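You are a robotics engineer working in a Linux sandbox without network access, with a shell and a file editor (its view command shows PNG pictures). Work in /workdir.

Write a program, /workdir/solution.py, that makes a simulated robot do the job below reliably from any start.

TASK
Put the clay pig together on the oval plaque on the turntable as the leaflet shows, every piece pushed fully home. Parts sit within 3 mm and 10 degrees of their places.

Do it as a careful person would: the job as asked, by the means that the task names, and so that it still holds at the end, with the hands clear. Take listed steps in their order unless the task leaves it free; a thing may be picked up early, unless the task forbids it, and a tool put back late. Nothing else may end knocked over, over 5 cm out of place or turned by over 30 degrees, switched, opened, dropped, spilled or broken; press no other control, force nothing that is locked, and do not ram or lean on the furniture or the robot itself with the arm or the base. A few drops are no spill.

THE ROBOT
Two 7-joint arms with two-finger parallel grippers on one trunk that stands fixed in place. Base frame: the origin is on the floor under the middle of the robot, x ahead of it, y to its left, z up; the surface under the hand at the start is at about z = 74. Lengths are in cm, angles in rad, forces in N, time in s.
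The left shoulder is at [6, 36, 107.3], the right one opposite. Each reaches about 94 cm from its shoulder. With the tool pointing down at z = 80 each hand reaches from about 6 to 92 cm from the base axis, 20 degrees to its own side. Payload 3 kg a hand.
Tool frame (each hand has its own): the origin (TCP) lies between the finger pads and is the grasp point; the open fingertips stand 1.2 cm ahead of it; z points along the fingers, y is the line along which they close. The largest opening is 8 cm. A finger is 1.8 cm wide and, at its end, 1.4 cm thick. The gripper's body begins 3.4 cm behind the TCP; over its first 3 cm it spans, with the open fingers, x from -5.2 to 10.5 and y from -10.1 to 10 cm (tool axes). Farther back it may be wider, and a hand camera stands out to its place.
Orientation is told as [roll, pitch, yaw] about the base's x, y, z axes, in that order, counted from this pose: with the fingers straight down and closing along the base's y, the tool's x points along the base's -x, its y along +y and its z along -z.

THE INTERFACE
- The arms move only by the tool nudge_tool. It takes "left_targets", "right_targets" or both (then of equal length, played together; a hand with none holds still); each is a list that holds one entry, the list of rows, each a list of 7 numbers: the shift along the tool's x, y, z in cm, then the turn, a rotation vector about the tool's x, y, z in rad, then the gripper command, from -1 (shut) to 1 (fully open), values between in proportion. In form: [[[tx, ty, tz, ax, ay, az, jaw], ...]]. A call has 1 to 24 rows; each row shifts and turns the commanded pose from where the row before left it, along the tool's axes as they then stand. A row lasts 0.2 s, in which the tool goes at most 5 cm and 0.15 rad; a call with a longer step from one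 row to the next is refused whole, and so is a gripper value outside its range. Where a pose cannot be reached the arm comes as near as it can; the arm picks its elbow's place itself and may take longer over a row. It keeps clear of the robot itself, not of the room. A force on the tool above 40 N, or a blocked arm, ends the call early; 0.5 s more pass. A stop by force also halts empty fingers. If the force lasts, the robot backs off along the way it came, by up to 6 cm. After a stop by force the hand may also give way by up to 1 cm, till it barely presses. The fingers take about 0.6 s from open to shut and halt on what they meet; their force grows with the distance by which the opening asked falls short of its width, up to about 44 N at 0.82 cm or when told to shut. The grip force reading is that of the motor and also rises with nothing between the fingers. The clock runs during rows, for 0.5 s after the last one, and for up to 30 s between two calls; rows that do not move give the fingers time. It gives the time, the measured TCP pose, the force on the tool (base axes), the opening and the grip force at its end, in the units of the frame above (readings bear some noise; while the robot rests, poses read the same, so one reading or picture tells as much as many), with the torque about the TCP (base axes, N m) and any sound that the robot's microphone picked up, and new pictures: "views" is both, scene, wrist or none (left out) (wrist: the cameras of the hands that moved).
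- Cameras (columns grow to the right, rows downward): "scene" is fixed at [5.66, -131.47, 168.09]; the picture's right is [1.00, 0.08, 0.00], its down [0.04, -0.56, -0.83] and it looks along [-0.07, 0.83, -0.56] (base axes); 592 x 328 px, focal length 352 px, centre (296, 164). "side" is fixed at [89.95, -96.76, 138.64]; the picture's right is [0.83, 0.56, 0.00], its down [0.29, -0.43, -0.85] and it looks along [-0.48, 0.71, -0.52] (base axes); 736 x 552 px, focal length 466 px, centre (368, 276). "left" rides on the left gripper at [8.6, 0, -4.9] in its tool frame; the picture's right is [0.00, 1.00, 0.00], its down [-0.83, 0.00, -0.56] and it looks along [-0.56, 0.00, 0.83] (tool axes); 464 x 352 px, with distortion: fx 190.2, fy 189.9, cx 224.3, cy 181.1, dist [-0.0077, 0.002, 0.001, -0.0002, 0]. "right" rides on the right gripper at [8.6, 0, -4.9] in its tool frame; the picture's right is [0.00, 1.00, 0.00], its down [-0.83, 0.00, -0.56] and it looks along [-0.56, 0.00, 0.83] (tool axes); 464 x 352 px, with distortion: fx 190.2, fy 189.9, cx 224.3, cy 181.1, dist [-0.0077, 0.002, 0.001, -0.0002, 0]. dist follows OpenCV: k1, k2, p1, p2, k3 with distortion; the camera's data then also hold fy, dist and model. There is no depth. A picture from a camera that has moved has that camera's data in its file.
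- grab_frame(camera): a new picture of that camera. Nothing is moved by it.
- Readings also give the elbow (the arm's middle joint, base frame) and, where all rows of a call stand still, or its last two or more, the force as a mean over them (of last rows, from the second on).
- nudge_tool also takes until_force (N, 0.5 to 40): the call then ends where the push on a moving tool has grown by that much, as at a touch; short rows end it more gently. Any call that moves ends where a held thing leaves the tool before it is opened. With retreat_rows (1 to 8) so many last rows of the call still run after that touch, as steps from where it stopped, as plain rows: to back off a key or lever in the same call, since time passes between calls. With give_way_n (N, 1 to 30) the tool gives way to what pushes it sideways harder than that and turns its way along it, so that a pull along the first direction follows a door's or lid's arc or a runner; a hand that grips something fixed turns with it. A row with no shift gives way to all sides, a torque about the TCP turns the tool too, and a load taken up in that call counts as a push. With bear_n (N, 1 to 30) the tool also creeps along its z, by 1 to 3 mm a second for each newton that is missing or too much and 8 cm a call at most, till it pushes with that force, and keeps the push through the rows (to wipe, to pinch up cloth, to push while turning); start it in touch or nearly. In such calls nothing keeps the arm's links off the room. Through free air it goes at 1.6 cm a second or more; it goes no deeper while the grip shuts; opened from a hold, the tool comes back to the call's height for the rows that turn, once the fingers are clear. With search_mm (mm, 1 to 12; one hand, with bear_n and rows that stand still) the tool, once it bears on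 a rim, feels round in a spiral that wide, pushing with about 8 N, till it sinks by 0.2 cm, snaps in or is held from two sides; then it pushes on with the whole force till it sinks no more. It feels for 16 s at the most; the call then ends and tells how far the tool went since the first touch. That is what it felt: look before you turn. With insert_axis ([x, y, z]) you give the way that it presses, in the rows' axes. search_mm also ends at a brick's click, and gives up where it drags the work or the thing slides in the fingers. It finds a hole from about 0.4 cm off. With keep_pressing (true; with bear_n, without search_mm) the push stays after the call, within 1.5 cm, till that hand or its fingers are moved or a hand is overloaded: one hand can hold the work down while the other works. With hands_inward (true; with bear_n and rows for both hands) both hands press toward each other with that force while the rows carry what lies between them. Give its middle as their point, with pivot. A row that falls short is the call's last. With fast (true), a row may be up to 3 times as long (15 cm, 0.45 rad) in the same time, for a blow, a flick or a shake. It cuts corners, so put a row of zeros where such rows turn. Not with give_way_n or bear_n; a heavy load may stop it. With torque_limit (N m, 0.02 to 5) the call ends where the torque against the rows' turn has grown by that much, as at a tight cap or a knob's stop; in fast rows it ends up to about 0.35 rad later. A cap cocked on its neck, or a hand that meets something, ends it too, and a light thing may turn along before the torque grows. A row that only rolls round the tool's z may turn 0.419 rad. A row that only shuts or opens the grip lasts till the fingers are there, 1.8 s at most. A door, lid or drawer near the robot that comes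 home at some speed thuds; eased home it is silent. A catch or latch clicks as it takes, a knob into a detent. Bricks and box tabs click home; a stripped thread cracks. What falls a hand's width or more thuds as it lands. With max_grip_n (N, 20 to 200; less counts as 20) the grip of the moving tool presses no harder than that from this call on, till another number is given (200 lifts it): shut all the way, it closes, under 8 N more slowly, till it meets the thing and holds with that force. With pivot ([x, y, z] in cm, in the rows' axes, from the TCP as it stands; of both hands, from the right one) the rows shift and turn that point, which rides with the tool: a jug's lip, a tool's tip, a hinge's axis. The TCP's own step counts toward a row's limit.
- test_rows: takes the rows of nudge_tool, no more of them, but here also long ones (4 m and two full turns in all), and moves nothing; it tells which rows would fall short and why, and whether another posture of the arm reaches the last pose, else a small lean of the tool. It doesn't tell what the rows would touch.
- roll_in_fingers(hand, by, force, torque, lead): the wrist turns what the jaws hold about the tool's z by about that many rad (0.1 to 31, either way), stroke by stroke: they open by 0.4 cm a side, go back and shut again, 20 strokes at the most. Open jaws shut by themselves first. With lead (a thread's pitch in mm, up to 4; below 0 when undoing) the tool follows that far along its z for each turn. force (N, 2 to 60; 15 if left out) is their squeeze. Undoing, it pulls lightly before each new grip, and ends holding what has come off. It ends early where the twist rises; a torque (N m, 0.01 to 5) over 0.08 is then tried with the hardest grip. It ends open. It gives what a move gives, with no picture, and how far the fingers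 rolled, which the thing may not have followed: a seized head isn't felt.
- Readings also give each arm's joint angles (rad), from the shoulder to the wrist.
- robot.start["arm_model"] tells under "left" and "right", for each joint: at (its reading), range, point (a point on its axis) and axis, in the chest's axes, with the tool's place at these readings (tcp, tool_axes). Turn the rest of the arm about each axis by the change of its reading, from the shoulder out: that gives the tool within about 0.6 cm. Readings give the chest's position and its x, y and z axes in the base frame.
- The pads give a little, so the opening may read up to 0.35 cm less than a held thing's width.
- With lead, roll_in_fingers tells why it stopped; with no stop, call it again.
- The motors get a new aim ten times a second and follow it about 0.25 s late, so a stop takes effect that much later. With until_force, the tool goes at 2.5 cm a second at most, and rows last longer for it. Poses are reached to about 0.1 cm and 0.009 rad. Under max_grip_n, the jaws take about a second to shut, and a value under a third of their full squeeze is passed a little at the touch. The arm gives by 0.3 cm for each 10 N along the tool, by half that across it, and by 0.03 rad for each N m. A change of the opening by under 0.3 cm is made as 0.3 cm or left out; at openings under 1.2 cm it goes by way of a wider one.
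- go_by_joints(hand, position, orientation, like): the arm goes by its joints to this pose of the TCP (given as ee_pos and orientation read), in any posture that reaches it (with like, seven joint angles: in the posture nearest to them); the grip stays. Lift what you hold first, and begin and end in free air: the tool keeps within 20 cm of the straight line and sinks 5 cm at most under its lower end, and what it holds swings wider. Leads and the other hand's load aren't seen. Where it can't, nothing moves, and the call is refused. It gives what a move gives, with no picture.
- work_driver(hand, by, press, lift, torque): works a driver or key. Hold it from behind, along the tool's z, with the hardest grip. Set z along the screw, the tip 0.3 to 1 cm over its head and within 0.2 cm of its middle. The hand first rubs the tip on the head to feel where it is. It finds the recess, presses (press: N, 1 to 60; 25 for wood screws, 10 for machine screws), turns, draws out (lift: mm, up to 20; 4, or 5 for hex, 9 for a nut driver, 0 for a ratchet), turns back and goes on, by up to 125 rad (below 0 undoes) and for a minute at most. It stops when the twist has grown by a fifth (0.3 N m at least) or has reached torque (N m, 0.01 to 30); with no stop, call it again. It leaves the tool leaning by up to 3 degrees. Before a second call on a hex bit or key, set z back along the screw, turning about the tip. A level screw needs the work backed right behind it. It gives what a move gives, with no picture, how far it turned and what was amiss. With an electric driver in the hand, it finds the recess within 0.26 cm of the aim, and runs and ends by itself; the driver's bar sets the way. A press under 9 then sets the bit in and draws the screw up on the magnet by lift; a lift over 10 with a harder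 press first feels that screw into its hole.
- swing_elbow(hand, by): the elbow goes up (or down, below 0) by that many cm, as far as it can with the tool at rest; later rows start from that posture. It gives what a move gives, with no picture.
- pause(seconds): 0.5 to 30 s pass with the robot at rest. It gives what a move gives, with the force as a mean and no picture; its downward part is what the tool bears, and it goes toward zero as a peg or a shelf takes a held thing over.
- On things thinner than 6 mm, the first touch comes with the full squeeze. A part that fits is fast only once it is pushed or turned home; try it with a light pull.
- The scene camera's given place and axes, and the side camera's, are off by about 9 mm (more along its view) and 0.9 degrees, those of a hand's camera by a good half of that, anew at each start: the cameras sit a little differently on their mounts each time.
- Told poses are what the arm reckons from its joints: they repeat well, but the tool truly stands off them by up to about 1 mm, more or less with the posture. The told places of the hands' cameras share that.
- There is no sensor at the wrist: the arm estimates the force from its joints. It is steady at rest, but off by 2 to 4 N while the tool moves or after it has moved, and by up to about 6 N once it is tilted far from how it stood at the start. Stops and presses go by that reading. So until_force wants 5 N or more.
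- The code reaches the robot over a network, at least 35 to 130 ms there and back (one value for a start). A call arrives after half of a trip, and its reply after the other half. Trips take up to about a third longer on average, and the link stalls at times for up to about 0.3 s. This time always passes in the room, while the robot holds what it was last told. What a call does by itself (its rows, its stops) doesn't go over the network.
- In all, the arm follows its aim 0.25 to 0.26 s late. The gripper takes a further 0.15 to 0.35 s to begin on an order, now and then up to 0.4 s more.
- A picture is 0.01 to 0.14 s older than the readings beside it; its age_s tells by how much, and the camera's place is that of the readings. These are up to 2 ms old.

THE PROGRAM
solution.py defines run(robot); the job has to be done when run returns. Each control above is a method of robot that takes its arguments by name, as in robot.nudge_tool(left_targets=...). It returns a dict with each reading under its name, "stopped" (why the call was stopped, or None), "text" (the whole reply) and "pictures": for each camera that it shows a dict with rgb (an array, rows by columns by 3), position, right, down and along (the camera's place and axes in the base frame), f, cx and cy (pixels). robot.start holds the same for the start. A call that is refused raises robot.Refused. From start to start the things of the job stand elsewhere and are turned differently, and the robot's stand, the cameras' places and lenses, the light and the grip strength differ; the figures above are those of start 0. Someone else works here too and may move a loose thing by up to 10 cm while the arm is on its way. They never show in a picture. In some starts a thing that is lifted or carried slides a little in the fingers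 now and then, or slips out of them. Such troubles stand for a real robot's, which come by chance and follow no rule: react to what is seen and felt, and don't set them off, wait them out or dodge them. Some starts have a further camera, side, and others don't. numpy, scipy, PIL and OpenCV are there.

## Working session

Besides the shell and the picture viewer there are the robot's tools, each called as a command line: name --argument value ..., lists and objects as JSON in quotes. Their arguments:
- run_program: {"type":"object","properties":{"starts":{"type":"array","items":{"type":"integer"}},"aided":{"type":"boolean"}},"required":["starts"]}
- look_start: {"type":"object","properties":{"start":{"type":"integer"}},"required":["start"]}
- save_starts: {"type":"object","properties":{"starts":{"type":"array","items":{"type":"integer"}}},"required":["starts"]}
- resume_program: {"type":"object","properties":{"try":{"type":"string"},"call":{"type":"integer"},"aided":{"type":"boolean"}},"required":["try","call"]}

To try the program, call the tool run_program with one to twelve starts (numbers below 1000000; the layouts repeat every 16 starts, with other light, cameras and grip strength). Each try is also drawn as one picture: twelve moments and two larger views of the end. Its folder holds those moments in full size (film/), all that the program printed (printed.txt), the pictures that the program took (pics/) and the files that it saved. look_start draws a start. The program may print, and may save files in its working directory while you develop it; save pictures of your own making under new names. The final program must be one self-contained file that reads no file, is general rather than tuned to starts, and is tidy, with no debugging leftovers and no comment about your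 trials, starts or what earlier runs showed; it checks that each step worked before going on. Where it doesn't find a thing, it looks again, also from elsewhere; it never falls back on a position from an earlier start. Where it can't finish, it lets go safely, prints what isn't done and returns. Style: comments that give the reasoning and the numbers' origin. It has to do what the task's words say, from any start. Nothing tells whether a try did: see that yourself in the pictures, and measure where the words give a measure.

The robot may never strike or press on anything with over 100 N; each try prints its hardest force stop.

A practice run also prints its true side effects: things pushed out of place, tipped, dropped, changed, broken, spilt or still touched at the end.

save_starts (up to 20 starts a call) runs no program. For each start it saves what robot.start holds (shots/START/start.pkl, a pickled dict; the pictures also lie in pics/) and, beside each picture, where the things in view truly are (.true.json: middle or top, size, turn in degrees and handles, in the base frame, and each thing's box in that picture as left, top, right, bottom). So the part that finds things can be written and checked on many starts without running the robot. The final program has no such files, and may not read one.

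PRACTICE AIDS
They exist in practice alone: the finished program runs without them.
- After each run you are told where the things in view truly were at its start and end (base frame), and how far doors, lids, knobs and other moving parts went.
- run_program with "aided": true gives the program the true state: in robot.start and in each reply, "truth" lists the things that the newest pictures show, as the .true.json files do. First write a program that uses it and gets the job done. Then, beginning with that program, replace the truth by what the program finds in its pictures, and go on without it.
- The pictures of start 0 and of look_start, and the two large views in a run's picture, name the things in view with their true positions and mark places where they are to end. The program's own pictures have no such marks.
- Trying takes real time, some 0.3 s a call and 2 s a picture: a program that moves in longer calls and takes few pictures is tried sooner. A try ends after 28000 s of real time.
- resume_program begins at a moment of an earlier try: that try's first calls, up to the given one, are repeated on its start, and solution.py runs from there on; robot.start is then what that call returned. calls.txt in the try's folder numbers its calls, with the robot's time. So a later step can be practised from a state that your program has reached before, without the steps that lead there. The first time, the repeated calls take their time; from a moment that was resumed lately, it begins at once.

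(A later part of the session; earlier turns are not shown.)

```bash
cd /workdir; cat dev/env.py; cat src/j_eyes.py
```

```text
import glob,sys
for f in sorted(glob.glob('/workdir/src/[a-w]_*.py')): exec(compile(open(f).read(),f,'exec'))
exec(open('/workdir/dev/y_base.py').read());exec(open('/workdir/dev/fake.py').read())
def sheet(ims,cols,name='/workdir/v/a.png'):
    ims=[np.clip(i,0,255).astype(np.uint8) for i in ims];ims=[i if i.ndim==3 else np.dstack([i]*3) for i in ims]
    while len(ims)%cols: ims.append(ims[0]*0)
    cv2.imwrite(name,np.vstack([np.hstack(ims[i:i+cols]) for i in range(0,len(ims),cols)])[:,:,::-1])
def overlay(view,things,half=None,X=None,n=260,extra=(),img=None):
    src=np.clip(view.rgb if img is None else img,0,255).astype(np.uint8)
    if X is None: A=np.eye(3)[:2];im=src.copy()
    else:
        c=view.project(np.array([X],float))[0];r=half*view.focal[0]/place(inverse(view.T),np.array(X,float))[2];k=n/2/r
        A=np.array([[k,0,n/2-k*c[0]],[0,k,n/2-k*c[1]]]);im=cv2.warpAffine(src,A,(n,n),flags=cv2.INTER_CUBIC)
    for t in things:
        p,nn,col=outline(view,t,[o for o in list(things)+list(extra) if o is not t])
        for u in (view.project(p,t.T)@A[:,:2].T+A[:,2]) if len(p) else []: cv2.circle(im,tuple((u*8).round().astype(int)),6,(0,255,0),-1,cv2.LINE_AA,3)
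    return im
CAM=pose(np.array([[0,1,0],[-np.cos(.597),0,-np.sin(.597)],[-np.sin(.597),0,np.cos(.597)]]).T,[8.6,0,-4.9])
def load_views(run,s,tags=None):
    rig=Rig(Fake(s%16));S=rig.read;V=[]
    if s>=16:
        P={h:{**json.load(open(f'/workdir/runs/{run}/pics/000_{h}.json')),'rgb':cv2.imread(f'/workdir/runs/{run}/pics/000_{h}.png')[:,:,::-1]} for h in HANDS}
        rig.read={**S,'pictures':P}
    E=Eyes(rig);V=list(E.first) if s<16 else []
    for e in pickle.load(open(f'/workdir/runs/{run}/log.pkl','rb')):
        if tags and e['tag'] not in tags: continue
        h=e['hand'];rig.read=e['read'];V.append(E.view(h,e['pic']));V[-1].tag=e['tag'];V[-1].truth=e.get('truth')
    return V
def true_calibrate(V,s):
    R=true_room(s);th=[R.turntable,R.block,R.plaque]
    fit(th,V,[R.leaflet],[belief(.02,.001)]*3,(10,6,3,2,1.5),MOUNT_BELIEF);return R
yaw=lambda T:round(np.degrees(np.arctan2(T[1,0],T[0,0])),1)
def tape_job(run,upto=10**9):
    "job with furniture settled and all views of a tape"
    rp=Replay(run);job=Job(Rig(Wrap(rp)));job.find_furniture();V=list(job.eyes.first)
    for n,(name,k,r) in enumerate(rp.calls[:upto]):
        if name=='grab_frame':
            job.rp=rp;V.append(view_at(job,n))
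    job.settle_furniture(V);return job,V
exec(open('/workdir/dev/z_trace.py').read())
def states(run):
    out=[]
    with open(f'/workdir/runs/{run}/states.pkl','rb') as f:
        try:
            while True: out.append(pickle.load(f))
        except EOFError: return out
def read_at(rp,n): return [c[2] for c in rp.calls[:n+1] if 'left_orientation' in c[2]][-1]
def job_at(run,n,fake=False,tag=None):
    "the job as it was at the last snapshot at or before call n; replays from there, or moves a stand-in"
    run=glob.glob(f'/workdir/runs/*{run}')[-1].split('/')[-1]
    m,tag,S=[s for s in states(run) if s[0]<=n and tag in(None,s[1])][-1];rp=Replay(run);w=Wrap(rp);job=Job(Rig(w));thaw(job,S);rp.n=w.n=m;job.rig.read=read_at(rp,m);job.rp=rp
    for k in range(m+1): w.truth=rp.calls[k][2].get('truth') or w.truth
    if fake:
        fk=Fake(0);fk.q={h:job.rig.joints(h) for h in HANDS};fk.g={h:job.rig.gap(h) for h in HANDS};fk.width=lambda h:fk.g[h] if job.rig.load[h] else 0;w.r=fk
    return job
def view_at(job,n):
    name,k,_=job.rp.calls[n];job.rig.read=read_at(job.rp,n);v=job.eyes.view(k['camera'],job.rp.reply(n)['pictures'][k['camera']]);v.n=n;v.truth=[true_thing(x) for x in job.rp.calls[n][2].get('truth') or [] if x['name'] in NAMES];return v
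# ----------------------------------------------------------------------------------------------
# Choosing where to look from
# ----------------------------------------------------------------------------------------------
FINGER_ROW = 0.3            # the fingers reach up to this slope under the picture's middle
LOW_PITCHES = (-62, -45, -28, -10, 8)     # of the tool, for views from 4 to 74 degrees over the level
MOUNT_BELIEF = belief(0.35, 0.006)      # the cameras sit some 5 mm and half a degree off


class Eyes:
    """The two hand cameras. Their poses are reckoned from the tools' readings, so that an error in
    those is the same in what is seen and in where the hand then goes."""

    def __init__(self, rig):
        self.rig, self.mounts, self.balances, self.first = rig, {}, {}, []
        for hand in HANDS:
            picture = rig.read["pictures"].get(hand) or rig.robot.grab_frame(camera=hand)["pictures"][hand]
            axes = np.array([picture["right"], picture["down"], picture["along"]], float).T
            told = pose(Rotation.from_matrix(axes).as_matrix(), picture["position"])
            self.mounts[hand] = inverse(rig.tool(hand)) @ told
            self.balances[hand] = white_balance(View(picture, hand, told))
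            self.first.append(self.view(hand, picture))

    def view(self, hand, picture):
        rig = self.rig
        view = View(picture, hand, rig.tool(hand) @ self.mounts[hand], self.balances[hand])
        view.tool = rig.tool(hand)
        view.screens = (gripper_at(view.tool, rig.gap(hand), "palm")
                        + gripper_at(rig.tool(other(hand)), rig.gap(other(hand))))
        return view

    def take(self, hand):
        return self.view(hand, self.rig.robot.grab_frame(camera=hand)["pictures"][hand])

    def calibrate(self, views, things, beliefs, others, reaches):
        fit(things, views, others, beliefs, reaches, MOUNT_BELIEF)
        self.mounts.update({view.hand: inverse(view.tool) @ view.T for view in views})

    def sharpness(self, cameras, points, normals=None):
        """For cameras and points [camera, point]: what a picture tells of the point's place, as a
        3 x 3 matrix in (pixels / cm) squared; zero where the point is out of the picture. A point
        with a normal lies on a face, and only shows from that side."""
        lens = self.first[0]
        seen = place(inverse(cameras), points)
        slope = seen[..., :2] / np.maximum(seen[..., 2:], 0.1)
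        inside = lens.holds(slope * lens.focal + lens.centre, 14) & (slope[..., 1] < FINGER_ROW)
        rays = points - cameras[:, None, :3, 3]
        weight, rays = inside * lens.focal[0] ** 2 / np.sum(rays ** 2, -1), unit(rays)
        if normals is None:
            # Parts on the table hide each other in a flat view, so only views over 40 degrees count fully.
            weight *= np.where(points[:, 2] < PLATE_Z, np.clip((-rays[..., 2] - 0.5) / 0.2, 0, 1), 1)
        else:
            weight *= np.clip((-np.sum(rays * normals, -1) - 0.6) / 0.2, 0, 1)
        return weight[..., None, None] * (np.eye(3) - rays[..., None] * rays[..., None, :])

    def study(self, hand, points, views, distances, enough, but=(), normals=None, foci=None, most=8, floor=0,
              pitches=(-28, -10, 8, 24), busy=()):
        """Adds pictures to views, taken from about that far, till the points have been seen well
        and from different sides: till the log of the determinant of their sharpness is enough.
        The things in but do not hide them; the other arm will take the postures in busy."""
        rig, mount, second = self.rig, self.mounts[hand], other(hand)
        screens = [thing for thing in rig.room.furniture() + rig.room.things() if thing not in but]
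        foci = points.mean(0, keepdims=True) if foci is None else foci
        sides = (0, -27, 27) if len(foci) < 3 else (0,)
        yaw, pitch, side, distance = grid(np.arange(0, 360, 30), pitches, sides, distances).T
        rot = about(2, yaw * DEG) @ about(1, pitch * DEG) @ TOOL_DOWN
        # The focus lies 24 degrees off the fingers' direction: in the middle of the free picture.
        sight = about(1, -24 * DEG) @ about(0, side * DEG) @ EZ * distance[:, None] + mount[:3, 3]
        tools = pose(rot, foci[:, None] - (rot @ sight[..., None])[..., 0]).reshape(-1, 4, 4)
        tools = tools[place(tools, gripper_skin(WIDEST)[::7])[..., 2].min(1) > floor]
        offers, postures = self.sharpness(tools @ mount, points, normals), {}
        known = np.tile(np.eye(3), (len(points), 1, 1))
        for view in views:
            known += self.sharpness(view.T[None], points, normals)[0] * unhidden(view.T, points, screens)[:, None, None]
        if len(busy):
            # The other hand's camera sees what that hand works on, so this one should look across its sight;
            # a further look should go across the last one.
            worker = rig.arms[second].tool(busy[-1])
            rays = unit(points - (views[-1].T if views else worker @ self.mounts[second])[:3, 3])
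            known += 1000 * (np.eye(3) - rays[..., None] * rays[..., None, :])
            screens += gripper_at(worker, rig.gap(second))

        def worth(information):
            return np.minimum(np.linalg.slogdet(information)[1], enough).mean(-1)

        def posture(T):
            q = rig.postures(hand, T) if rig.room.clearance(T[None], rig.gap(hand))[0] > 1.5 else []
            for theirs in busy:
                q = q[rig.apart(hand, q, rig.gap(hand), theirs, rig.gap(second) + LET_GO) > 1.5] if len(q) else q
            return q[0] if len(q) and rig.arms[hand].awkwardness(q[0]) < 3 else None

        while most:
            here = rig.tool(hand)
            trouble = np.linalg.norm(tools[:, :3, 3] - here[:3, 3], axis=1) / 150 + turn_between(tools, here) / 6
            trouble = 1 + trouble * (0.25 if len(busy) else 1)
            gains = worth(known + offers) - worth(known)
            while True:             # only the most promising poses are checked for free sight and reach
                i = np.argmax(gains / trouble)
                if gains[i] < (0.06 if len(foci) > 1 else 0.3):
                    return
                if i in postures:
                    break
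                offers[i] *= unhidden(tools[i] @ mount, points, screens)[:, None, None]
                postures[i] = posture(tools[i]) if offers[i].any() else None
                gains[i] = (postures[i] is not None) * (worth(known + offers[i]) - worth(known))
                offers[i] *= postures[i] is not None
            with contextlib.suppress(NoWay):
                rig.go(hand, tools[i], postures[i])
                views.append(self.take(hand))
                known, most = known + offers[i], most - 1
            offers[i] = 0
```

```bash
cd /workdir; ls runs/033_start1003 runs/033_start1003/film | head -40; ls runs/033_start1003/pics | tail -5; grep -c . runs/033_start1003/calls.txt; head -5 runs/033_start1003/calls.txt; grep -n -i "stop" runs/033_start1015/calls.txt | head; cat src/f_room.py
```

```text
runs/033_start1003:
calls.txt
film
film.png
pics
printed.txt
solution.py

runs/033_start1003/film:
00_0s.png
01_37s.png
02_105s.png
03_147s.png
04_208s.png
05_287s.png
06_458s.png
07_632s.png
08_786s.png
09_929s.png
10_1168s.png
11_1309s.png
919_right.png
922_right.json
922_right.png
925_right.json
925_right.png
868
1 2.1 s go_by_joints
2 4.3 s go_by_joints
3 4.4 s grab_frame
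4 6.4 s go_by_joints
5 6.5 s grab_frame
# ----------------------------------------------------------------------------------------------
# What the arms have to keep clear of
# ----------------------------------------------------------------------------------------------
TABLE_Z, BOARD_Z, BLOCK_Z, PLATE_Z = 74.0, 74.9, 76.7, 80.9
BOARD_HALF = np.array([16.5, 44.0])         # the ware board, with the turntable in its middle
PLATE_RADIUS, PLATE_THICKNESS, FOOT_RADIUS = 14.0, 1.2, 9.0
BLOCK_HALF = 8.5
BLOCK_HOLES = [(x, y) for x in (-6, 6) for y in (-6, 0, 6)] + [(0, 0)]
WALL_Y = 61.0                               # from the turntable's middle
LEAFLET_SIZE, LEAFLET_SLOPE = (42.0, 29.7), 60 * DEG    # an A3 sheet
TABLE_FRONT, TABLE_BACK, TABLE_END = -20.5, 36.0, -55.0     # the part of it that is in reach

# The origins lie in the middles of the plate's and the block's tops and of the leaflet's lower edge.
# Solids of the colour "vague" only hide things: the turntable's foot and the leaflet's stand.
SHAPES["turntable"] = [Solid(lathe([(-PLATE_THICKNESS, PLATE_RADIUS), (0, PLATE_RADIUS)], sides=72), "white"),
                       Solid(lathe([(BOARD_Z - PLATE_Z, FOOT_RADIUS), (-PLATE_THICKNESS, FOOT_RADIUS)]), "vague")]
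SHAPES["block"] = ([Solid(box((-BLOCK_HALF, -BLOCK_HALF, BOARD_Z - BLOCK_Z), (BLOCK_HALF, BLOCK_HALF, 0)), "wood")]
                   + [mark(pose(at=(x, y, 0)), HOLE_RADIUS) for x, y in BLOCK_HOLES])
SHAPES["leaflet"] = [Solid(box((0, y, low), (0.1, y + LEAFLET_SIZE[0] / 3, high)), "paper")
                     for y in LEAFLET_SIZE[0] * (np.arange(3) / 3 - 0.5)
                     for low, high in ((0, 10), (10, LEAFLET_SIZE[1]))]
SHAPES["leaflet"].append(Solid([(x, y * LEAFLET_SIZE[0], z) for y in (-0.5, 0.5)
                                for x, z in ((0.2, 0), (0.2, LEAFLET_SIZE[1]), (19, 11))], "vague"))

# Boxes (low and high corner) in the tool's frame; those of the palm have 3 mm to spare. A finger's
# y counts from its pad, and it thickens from 1.4 cm at the tip to 2.6 cm at the root.
FINGER = np.array([[(-0.9, 0, 0.2), (0.9, 1.6, 1.2)], [(-0.95, 0, -1.4), (0.95, 2.1, 0.2)],
                   [(-1.1, 0, -3.4), (1.1, 2.7, -1.4)]], np.float32)
PALM = np.array([[(-2.4, -10.6, -5.5), (2.4, 10.6, -3.15)], [(-3.0, -10.6, -8), (3.0, 10.6, -5.5)],
                 [(-3.5, -10.6, -12.6), (3.5, 10.6, -8)], [(-5.5, -2.2, -9.8), (-2, 2.2, -4.2)],
                 [(6.9, -2.2, -8.9), (11.5, 2.2, -4.7)], [(3, -1.2, -10.6), (7.5, 1.2, -6.8)]], np.float32)
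# Balls (x, y, z, radius) round the right arm, in the four frames of Arm.links. The left is its mirror image.
ARM_BALLS = [np.array(balls, float) for balls in (
    [(0, 5.5, 0, 6.3), (0, -5.5, 0, 6.3), (-6, 0, 5, 6.5), (-8.25, 0, 11, 6.2), (-8.25, 0, 17, 6)],
    [(0, 5, -17, 5), (0, 8, -11, 4), (0, 9, -6, 4), (0, 8.2, 0, 5.5), (0, 2, 0, 5.6)],
    [(-8.8, 0, -3.5, 5.2), (-8.8, 0, 2, 5.2), (-4, 0, 0, 5.8), (0, -1, 0, 5)],
    [(0, 0, -14, 4.6), (0, -6, -13, 3.0), (0, 6, -13, 3.0)])]
BALL_RADII = np.concatenate(ARM_BALLS)[:, 3] + 1.0
SHOULDER_RADIUS = 13.0                      # of the columns that carry the arms, at their widest
MAST_X, MAST_RADIUS = -17.0, 5.0            # the post between them
SHAPES["finger"] = [Solid(box(low - 0.1, high + 0.1), "vague") for low, high in FINGER]
SHAPES["gripper"] = [Solid(box(low, high), "vague") for low, high in PALM]
SHAPES["palm"] = SHAPES["gripper"][:1]      # all that its own camera can see of it


def gripper_at(tool, gap, body="gripper"):
    return [thing_at(body, tool)] + [thing_at("finger", tool @ pose(about(2, a)) @ pose(at=gap / 2 * EY))
                                     for a in (0, np.pi)]


def box_skin(boxes, spacing):
    points = []
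    for low, high in boxes:
        axes = [np.linspace(a, b, int((b - a) / spacing) + 2) for a, b in zip(low, high)]
        grid = np.stack(np.meshgrid(*axes), -1).reshape(-1, 3)
        points.append(grid[np.any(np.isclose(grid, low) | np.isclose(grid, high), 1)])
    return np.concatenate(points).astype(np.float32)


FINGER_SKIN, PALM_SKIN = box_skin(FINGER, 1.0), box_skin(PALM, 2.2)


def gripper_skin(gap):
    finger = FINGER_SKIN + np.float32([0, gap / 2, 0])
    return np.r_[finger, finger * np.float32([1, -1, 1]), PALM_SKIN]


def outside_box(x, y, z, low, high):
    """How far points lie outside a box, along the axis on which they are farthest out."""
    return np.maximum(np.maximum(np.maximum(low[0] - x, x - high[0]), np.maximum(low[1] - y, y - high[1])),
                      np.maximum(low[2] - z, z - high[2]))


def outside_gripper(points, gap, fingers=True):
    """The same for the whole gripper, of points in the tool's frame."""
    x, y, z = points[..., 0], np.abs(points[..., 1]), points[..., 2]
    boxes = list(PALM) + list(FINGER + np.float32([0, gap / 2, 0])) * fingers
    return np.minimum.reduce([outside_box(x, y, z, *corners) for corners in boxes])


def arm_balls(arm, q):
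    return np.concatenate([place(frame, balls[:, :3] * (1, arm.sign[0], 1))
                           for frame, balls in zip(arm.links(q), ARM_BALLS)], -2)


def skin(thing):
    """Points on the thing, in its own frame."""
    return np.concatenate([solid.skin for solid in thing.solids if solid.colour != "dark"])


def clearance_to(thing, tools, gap, fingers=True, enough=2.0):
    """For each tool pose how far the gripper stays from the thing, up to enough."""
    points, out = skin(thing), np.full(len(tools), enough)
    centre = (points.min(0) + points.max(0)) / 2
    local = (inverse(tools) @ thing.T).astype(np.float32)
    rough = outside_gripper(place(local, centre), gap, fingers) - np.linalg.norm(points - centre, axis=1).max()
    near = np.flatnonzero(rough < enough)
    for some in np.array_split(near, len(near) * len(points) // 100000 + 1) if len(near) else ():
        out[some] = np.minimum(outside_gripper(place(local[some], points), gap, fingers).min(1), enough)
    return out


class Room:
    """The furniture and the kit."""

    def __init__(self, turntable, block, leaflet, plaque):
        self.turntable, self.block, self.leaflet, self.plaque = turntable, block, leaflet, plaque
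        self.centre = turntable.T[:2, 3].copy()     # of the board: where the turntable stood at first
        self.facing = plaque.T[:3, :3]              # and how the plaque then lay
        self.built, self.loose = [], []
        self.failed = []                            # the tool's poses at grips that failed

    def slide_turntable(self, by):
        carry([self.turntable, self.plaque] + self.built, shifted(self.turntable.T, by))

    def way_back(self):
        """From where the turntable is to where it stood at first."""
        return np.r_[self.centre - self.turntable.T[:2, 3], 0]

    def turn_back(self):
        """The angle from how the plaque lies to how it lay at first."""
        return roll_of(self.plaque.T[:3, :3].T @ self.facing)

    def beyond_plate(self, points):
        """How far the points lie outside the plate's rim, seen from above."""
        x, y = np.float32(self.turntable.T[:2, 3])
        return np.hypot(points[..., 0] - x, points[..., 1] - y) - PLATE_RADIUS

    def furniture(self):
        return [self.turntable, self.block, self.leaflet]

    def things(self):
        return [self.plaque] + self.built + self.loose

    def floor(self, points, inset=0.0):
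        """The height of the top that lies under the points, of which each counts that much smaller."""
        raised = points[..., 2] > PLATE_Z - 0.6
        on_plaque = np.linalg.norm(place(inverse(self.plaque.T), points)[..., :2] / (PLAQUE_RADII - inset), axis=-1) < 1
        on_block = np.abs(place(inverse(self.block.T), points)[..., :2]).max(-1) < BLOCK_HALF - inset
        on_board = np.all(np.abs(points[..., :2] - self.centre) < BOARD_HALF - inset, -1)
        return np.select([raised & on_plaque, raised & (self.beyond_plate(points) < -inset), on_block, on_board],
                         [PLATE_Z + PLAQUE_TOP, PLATE_Z, BLOCK_Z, BOARD_Z], TABLE_Z)

    def inside_table(self, points):
        """How far the points lie within the table's outline, seen from above."""
        x, y = np.moveaxis(points[..., :2] - self.centre, -1, 0)
        return np.minimum.reduce([x - TABLE_FRONT, TABLE_BACK - x, y - TABLE_END, WALL_Y - y])

    def on_table(self, points):
        return self.inside_table(points) > 0

    def meets_table(self, eye, rays):
        return self.on_table(eye + rays * (TABLE_Z - eye[2]) / np.minimum(rays[:, 2:], -1e-3))

    def distance(self, points):
        """How far the points are from the furniture."""
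        _, y, z = np.moveaxis(points, -1, 0)
        beyond = self.beyond_plate(points)
        half = LEAFLET_SIZE[0] / 2 + 0.5        # the leaflet and its stand, with 0.5 cm to spare
        boxes = [(np.eye(4), np.r_[self.centre - BOARD_HALF, 0], np.r_[self.centre + BOARD_HALF, BOARD_Z]),
                 (self.block.T, (-BLOCK_HALF, -BLOCK_HALF, -9), (BLOCK_HALF, BLOCK_HALF, 0)),
                 (self.leaflet.T, (-0.5, -half, -1), (25, half, LEAFLET_SIZE[1] + 0.5))]
        return np.minimum.reduce(
            [z - TABLE_Z, np.float32(self.centre[1] + WALL_Y) - y,
             np.maximum(beyond - 0.2, np.abs(z - PLATE_Z + PLATE_THICKNESS / 2) - PLATE_THICKNESS / 2),
             np.maximum(beyond + PLATE_RADIUS - FOOT_RADIUS, z - PLATE_Z)]
            + [outside_box(*np.moveaxis(place(inverse(T).astype(np.float32), points), -1, 0),
                           np.float32(low), np.float32(high)) for T, low, high in boxes])

    def clearance(self, tools, gap, but=(), floor=-np.inf):
        """For each tool pose how far the gripper stays from everything; poses that fall under floor
        are not looked at further."""
        points, out = gripper_skin(gap), np.zeros(len(tools))
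        for i in range(0, len(tools), 200):
            out[i:i + 200] = self.distance(place(tools[i:i + 200].astype(np.float32), points)).min(1)
        for thing in self.things():
            alive = out > floor
            if thing not in but and alive.any():
                out[alive] = np.minimum(out[alive], clearance_to(thing, tools[alive], gap))
        return out

    def ball_clearance(self, centres, radii):
        """The same for sets of balls, of which the last axis but one runs through a set."""
        out = self.distance(centres)
        bounds = [place(thing.T, solid.points) for thing in self.things() for solid in thing.solids
                  if solid.colour != "dark"]
        if bounds:
            low, high = np.array([(p.min(0), p.max(0)) for p in bounds]).swapaxes(0, 1)
            beyond = np.maximum(np.maximum(low - centres[..., None, :], centres[..., None, :] - high), 0)
            out = np.minimum(out, np.linalg.norm(beyond, axis=-1).min(-1))
        return (out - radii).min(-1)
```

```bash
cd /workdir; for s in 1031 1000 1003 1015; do echo "=========== $s"; grep -n "grip on the" -B16 -A1 runs/034_start$s/log.txt | cut -c1-210; done
```

```text
=========== 1031
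557-   plan_shift 0.3s None
558-   plan_shift 0.3s None
559-   plan_slide 24.3s None
560-== step 7 tail call 382 t 601
561-   plan_move 2.4s None
562--- make_room [7]
563-   plan_move 0.8s right tail c9.1 w1.4 op3.0 pick el45/az115/cam115 c0.9 seat el59/az137/cam-158 c0.7
564-   plan_shift 3.4s right tail c15.4 w2.5 op4.1 pick el90/az0/cam165 c0.6 seat el90/az0/cam-135 c0.5
565-#383  632.1 r nudge 1r [0. 0. 0.] j4.1  -> [55.17, -29.53, 81.61] F[0.57, -1.2, 0.86] M[0.11, 0.08, -0.01] g4.09/0.0 
566-#384  634.6 r go_by  -> [45.82, -23.79, 81.37] F[1.4, -0.7, -0.9] M[0.3, 0.03, 0.01] g4.09/0.0 
567-   refit tail 0.63 52 v1 0.1s
568-   confirm tail [ 48.95 -24.64  75.57] [-0.52 -0.85 -0.  ] [err tail [ 0.9 -0.4 -0.3] 2d]
569-#386  637.6 r nudge 6r [-2.46 -0.    4.92] j4.1 {'until_force': 8} -> [48.2, -24.4, 76.4] F[-1.9, -1.0, 0.0] M[0.05, -0.27, 0.18] g4.09/0.1 
570-#387  638.9 r nudge 1r [0. 0. 0.] j0.0  -> [48.2, -24.42, 76.41] F[-2.04, -0.94, -0.02] M[0.08, -0.33, 0.19] g0.0/26.6 
571-#388  640.3 r nudge 1r [0. 0. 0.] j4.1  -> [48.2, -24.42, 76.4] F[-2.14, -0.99, 0.02] M[0.08, -0.3, 0.18] g4.14/0.1 
572-#389  641.5 r nudge 3r [ 2.46  0.   -4.92] j4.1  -> [45.82, -23.79, 81.27] F[-1.3, -2.1, -1.2] M[0.25, -0.26, -0.06] g4.14/0.1 
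573:Step 8: the grip on the tail failed.
574-== step 7 tail call 389 t 642
=========== 1000
652-   plan_move 0.2s None
653-   plan_move 0.2s None
654-   plan_move 0.2s None
655-   plan_move 0.2s None
656-   plan_move 0.2s None
657-   plan_move 0.2s None
658-   plan_shift 7.6s right tail c5.1 w1.4 op3.0 pick el90/az0/cam17 c1.8 seat el90/az0/cam-163 c0.5
659-#409  678.5 r nudge 1r [0. 0. 0.] j3.0  -> [59.06, -44.09, 83.45] F[-0.7, -0.19, 2.69] M[0.14, -0.02, 0.02] g3.01/0.1 
660-#410  681.4 r go_by  -> [57.97, -46.4, 81.49] F[-1.7, 1.8, 2.3] M[-0.09, 0.02, 0.0] g3.01/0.1 
661-#411  684.3 r go_by  -> [57.23, -50.42, 81.8] F[-1.3, 2.1, 1.4] M[-0.21, 0.16, -0.08] g3.01/0.1 
662-   refit tail 0.49 56 v1 0.1s
663-   confirm tail [ 57.52 -50.32  75.49] [ 0.96  0.29 -0.04] [err tail [ 125.  -194.6   -1.1] 147d]
664-#413  687.2 r nudge 6r [0.  0.  5.5] j3.0 {'until_force': 8} -> [57.23, -50.37, 76.3] F[-1.7, 0.1, 0.5] M[0.04, 0.0, 0.25] g3.01/0.1 
665-#414  688.4 r nudge 1r [0. 0. 0.] j0.0  -> [57.23, -50.38, 76.3] F[-1.52, 0.05, 0.39] M[0.06, 0.0, 0.25] g1.96/35.7 
666-#415  689.5 r nudge 1r [0. 0. 0.] j3.0  -> [57.23, -50.38, 76.31] F[-1.54, 0.05, 0.41] M[0.06, 0.0, 0.25] g2.95/0.1 
667-#416  690.7 r nudge 3r [ 0.   0.  -5.5] j3.0  -> [57.2, -50.43, 81.74] F[-3.5, 1.1, 0.7] M[-0.12, -0.2, 0.0] g2.95/0.1 
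668:Step 8: the grip on the tail failed.
669-== step 7 tail call 416 t 691
=========== 1003
373-#274  410.8 r nudge 1r [0. 0. 0.] j3.1  -> [54.05, -2.54, 87.36] F[-0.97, 0.3, 1.01] M[-0.15, -0.18, -0.05] g3.12/0.1 
374-#275  411.9 r nudge 3r [-2.98  0.03 -1.22] j3.1  -> [52.11, -4.6, 88.59] F[1.1, 1.9, 0.3] M[-0.23, 0.06, -0.11] g3.12/0.0 
375-#278  414.6 l go_by  -> [44.65, 27.1, 120.53] F[1.2, 0.6, -2.1] M[0.0, -0.06, -0.02] g3.07/0.0 
376-#279  415.9 l go_by  -> [37.98, 33.02, 107.99] F[2.6, 0.0, 0.7] M[-0.11, 0.11, 0.09] g3.07/0.1 
377-   votes arm [168.   2.] v2
378-   CHECK TRUE [ 0.7 -1.6  0.3] 6d
379-== step 5 arm call 279 t 416
380-   plan_move 3.6s right arm c8.7 w1.7 op3.3 pick el75/az11/cam11 c1.6 seat el48/az-141/cam-35 c1.0
381-#280  420.2 r nudge 1r [0. 0. 0.] j3.3  -> [52.09, -4.59, 88.6] F[0.84, 2.06, 0.03] M[-0.32, 0.0, -0.12] g3.12/0.1 
382-#281  422.2 r go_by  -> [42.3, -38.2, 81.89] F[1.4, 2.7, 1.1] M[-0.35, 0.01, -0.18] g3.12/0.0 
383-   refit arm 0.74 73 v1 0.0s
384-   confirm arm [ 43.94 -37.92  75.77] [-0.98 -0.2   0.  ] [err arm [ 0.7 -1.   0.5] 1d]
385-#283  425.1 r nudge 6r [0.  0.  5.5] j3.3 {'until_force': 8} -> [43.76, -37.86, 76.51] F[0.3, 1.6, 0.9] M[-0.18, 0.01, 0.03] g3.12/0.1 
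386-#284  426.5 r nudge 1r [0. 0. 0.] j0.0  -> [43.76, -37.87, 76.52] F[0.09, 1.83, 1.12] M[-0.21, 0.0, 0.03] g0.46/27.8 
387-#285  427.6 r nudge 1r [0. 0. 0.] j3.3  -> [43.76, -37.87, 76.52] F[0.08, 1.8, 1.05] M[-0.22, -0.01, 0.02] g3.26/0.0 
388-#286  428.8 r nudge 3r [-0.   0.  -5.5] j3.3  -> [42.42, -38.14, 81.83] F[0.5, 2.0, -0.4] M[-0.21, -0.01, -0.15] g3.26/0.1 
389:Step 6: the grip on the arm failed.
390-== step 5 arm call 286 t 429
=========== 1015
819-   refit ear 0.75 122 v2 0.0s
820-   refit ear 0.79 121 v2 0.0s
821-   confirm ear [ 68.92 -15.51  75.71] [ 0.02  1.   -0.06] [err ear [-0.7 -0.1  2.1] 4d x177]
822-   plan_move 0.9s None
823-   plan_move 0.9s None
824--- make_room [10]
825-   plan_move 0.3s right ear c10.5 w2.1 op3.7 pick el90/az-21/cam-104 c0.8 seat el0/az1/cam-89 c3.1
826-   plan_shift 1.9s right ear c8.3 w2.9 op4.5 pick el90/az0/cam166 c0.7 seat el90/az0/cam-164 c0.6
827-#524  891.1 r nudge 1r [0. 0. 0.] j4.5  -> [71.66, -21.94, 82.21] F[-0.7, -1.0, -1.05] M[-0.11, -0.07, 0.12] g4.52/0.0 
828-#525  892.3 r go_by  -> [72.45, -20.94, 81.23] F[-0.6, -0.3, -1.1] M[-0.11, -0.16, 0.15] g4.52/0.0 
829-   refit ear 0.83 73 v1 0.0s
830-   confirm ear [ 70.25 -20.44  75.48] [-0.7  -0.71 -0.  ] [err ear [-0.3  0.8 -0.2] 1d x1]
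831-#527  895.3 r nudge 6r [2.46 0.   4.92] j4.5 {'until_force': 8} -> [70.12, -20.3, 76.31] F[-0.7, -1.2, 0.1] M[0.06, -0.01, 0.15] g4.52/0.0 
832-#528  896.5 r nudge 1r [0. 0. 0.] j0.0  -> [70.05, -20.33, 76.33] F[-0.65, -1.21, -0.01] M[-0.04, -0.04, 0.15] g1.97/35.3 
833-#529  897.8 r nudge 1r [0. 0. 0.] j4.5  -> [70.05, -20.33, 76.33] F[-0.54, -1.52, -0.42] M[-0.03, -0.05, 0.15] g4.47/0.1 
834-#530  899.0 r nudge 3r [-2.46  0.   -4.92] j4.5  -> [72.43, -20.96, 81.16] F[0.2, -3.2, -1.3] M[0.2, 0.08, 0.06] g4.47/0.1 
835:Step 11: the grip on the ear failed.
836-== step 10 ear call 530 t 899
```

```bash
cd /workdir; python3 - <<'E'
L=[l.split() for l in open('runs/033_start1015/calls.txt')]
L=[(int(l[0]),float(l[1]),l[3]) for l in L if len(l)>3]
s=''.join({'go_by_joints':'g','grab_frame':'p','nudge_tool':'n'}.get(x[2],'?') for x in L)
print(len(s));
import re
for m in re.finditer(r'gpn{3,6}[gp]',s):
    i,j=m.span();print(L[i][0],round(L[i][1]),s[i:j+3],[round(L[k][1]-L[k-1][1],1) for k in range(i+1,j)])
E
ls runs/033_start1015/pics | head -12; cat runs/033_start1015/pics/$(ls runs/033_start1015/pics | grep json | sed -n 8p)
```

```text
861
67 136 gpnnnpggg [0.1, 2.9, 1.8, 1.4, 0.1]
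93 187 gpnnnpggg [0.1, 2.9, 1.8, 1.4, 0.1]
135 240 gpnnnpggg [0.1, 2.8, 1.3, 1.4, 0.1]
174 298 gpnnnpggg [0.1, 2.9, 1.7, 1.4, 0.1]
182 312 gpnnngpgp [0.1, 2.8, 1.5, 1.4, 1.3]
192 324 gpnnnpggg [0.1, 2.8, 1.3, 1.4, 0.1]
242 395 gpnnnpggg [0.1, 2.9, 1.2, 1.4, 0.2]
289 492 gpnnngpgp [0.2, 3.1, 0.9, 1.2, 3.1]
306 518 gpnnnpggg [0.1, 2.9, 2.1, 1.4, 0.1]
314 533 gpnnngpgp [0.1, 3.2, 1.6, 1.4, 1.4]
327 554 gpnnnpggg [0.1, 2.9, 1.2, 1.4, 0.1]
384 625 gpnnnpggg [0.1, 2.9, 1.7, 1.5, 0.1]
434 736 gpnnnngpgp [0.1, 2.9, 1.2, 1.4, 1.3, 1.5]
453 773 gpnnnpgpn [0.2, 2.9, 1.2, 1.4, 0.1]
459 781 gpnnngpgp [0.1, 2.8, 1.2, 1.5, 1.0]
471 805 gpnnnpggg [0.1, 2.9, 1.2, 1.6, 0.1]
572 977 gpnnnpggg [0.1, 2.9, 2.2, 1.4, 0.1]
607 1031 gpnnnpggg [0.1, 2.9, 1.5, 1.4, 0.1]
661 1101 gpnnnpggp [0.1, 2.9, 1.7, 1.5, 0.1]
668 1112 gpnnngpgp [0.1, 2.7, 1.5, 1.5, 1.4]
679 1130 gpnnnpggg [0.1, 2.9, 1.2, 1.4, 0.1]
741 1246 gpnnnpggp [0.1, 2.9, 1.9, 1.4, 0.2]
748 1258 gpnnngngn [0.1, 3.0, 1.3, 1.4, 3.8]
773 1306 gpnnnpggg [0.1, 2.9, 1.2, 1.4, 0.1]
813 1362 gpnnnpggg [0.1, 2.9, 1.2, 1.4, 0.1]
000_left.json
000_left.png
000_right.json
000_right.png
000_scene.json
000_scene.png
000_side.json
000_side.png
003_left.json
003_left.png
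006_left.json
006_left.png
{"position": [66.56, 22.55, 96.63], "right": [0.0032, 1.0, -0.0007], "down": [0.8975, -0.0025, 0.4411], "along": [0.4411, -0.002, -0.8975], "f": 190.2, "cx": 224.3, "cy": 181.1, "fy": 189.9, "dist": [-0.0077, 0.002, 0.001, -0.0002, 0], "model": "radial", "age_s": 0.017}
```

```bash
cd /workdir; sed -n 280,300p runs/033_start1015/calls.txt | tr '\n' ';'; echo; python3 - <<'E'
import glob,json,cv2,numpy as np
L=[l.split() for l in open('runs/033_start1015/calls.txt')]
P=[int(l[0]) for l in L if len(l)>3 and l[3]=='grab_frame']
F=sorted(f for f in glob.glob('runs/033_start1015/pics/*.png') if '000_' not in f)
print(len(P),len(F))
ims=[]
for c,f in zip(P,F):
    if 283<=c<=308:
        j=json.load(open(f[:-3]+'json'));print(c,f,j['position'],j['along']);ims.append(cv2.imread(f))
ims=ims[:6]
while len(ims)%3: ims.append(ims[0]*0)
cv2.imwrite('v/a.png',np.vstack([np.hstack(ims[i:i+3]) for i in range(0,len(ims),3)]))
E
```

```text
280 472.6 s nudge_tool;281 473.8 s nudge_tool;282 475.0 s nudge_tool;283 475.1 s grab_frame;284 475.2 s grab_frame;285 477.7 s go_by_joints;286 480.0 s go_by_joints;287 488.2 s go_by_joints;288 489.2 s nudge_tool;289 491.8 s go_by_joints;290 492.0 s grab_frame;291 495.1 s nudge_tool;292 496.0 s nudge_tool;293 497.2 s nudge_tool;294 500.3 s go_by_joints;295 500.4 s grab_frame;296 502.5 s go_by_joints;297 502.6 s grab_frame;298 504.1 s go_by_joints;299 504.3 s grab_frame;300 506.2 s go_by_joints;
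335 335
283 runs/033_start1015/pics/321_left.png [51.08, -6.5, 92.76] [0.3504, 0.543, -0.7631]
284 runs/033_start1015/pics/322_right.png [72.78, -21.85, 88.08] [-0.4948, 0.8622, 0.1084]
290 runs/033_start1015/pics/329_right.png [35.12, -16.32, 82.28] [0.7885, 0.0331, -0.6142]
295 runs/033_start1015/pics/334_right.png [37.9, -16.06, 93.18] [0.695, 0.0014, -0.719]
297 runs/033_start1015/pics/336_right.png [50.21, -4.85, 93.79] [0.381, -0.2205, -0.8979]
299 runs/033_start1015/pics/338_right.png [44.78, -12.97, 96.09] [0.3824, -0.2195, -0.8975]
301 runs/033_start1015/pics/341_right.png [46.16, -14.39, 89.54] [0.3817, -0.2196, -0.8978]
303 runs/033_start1015/pics/343_right.png [43.27, -20.35, 88.0] [0.3826, -0.2193, -0.8976]
307 runs/033_start1015/pics/347_right.png [34.73, -16.23, 80.17] [0.8747, 0.0305, -0.4838]
```

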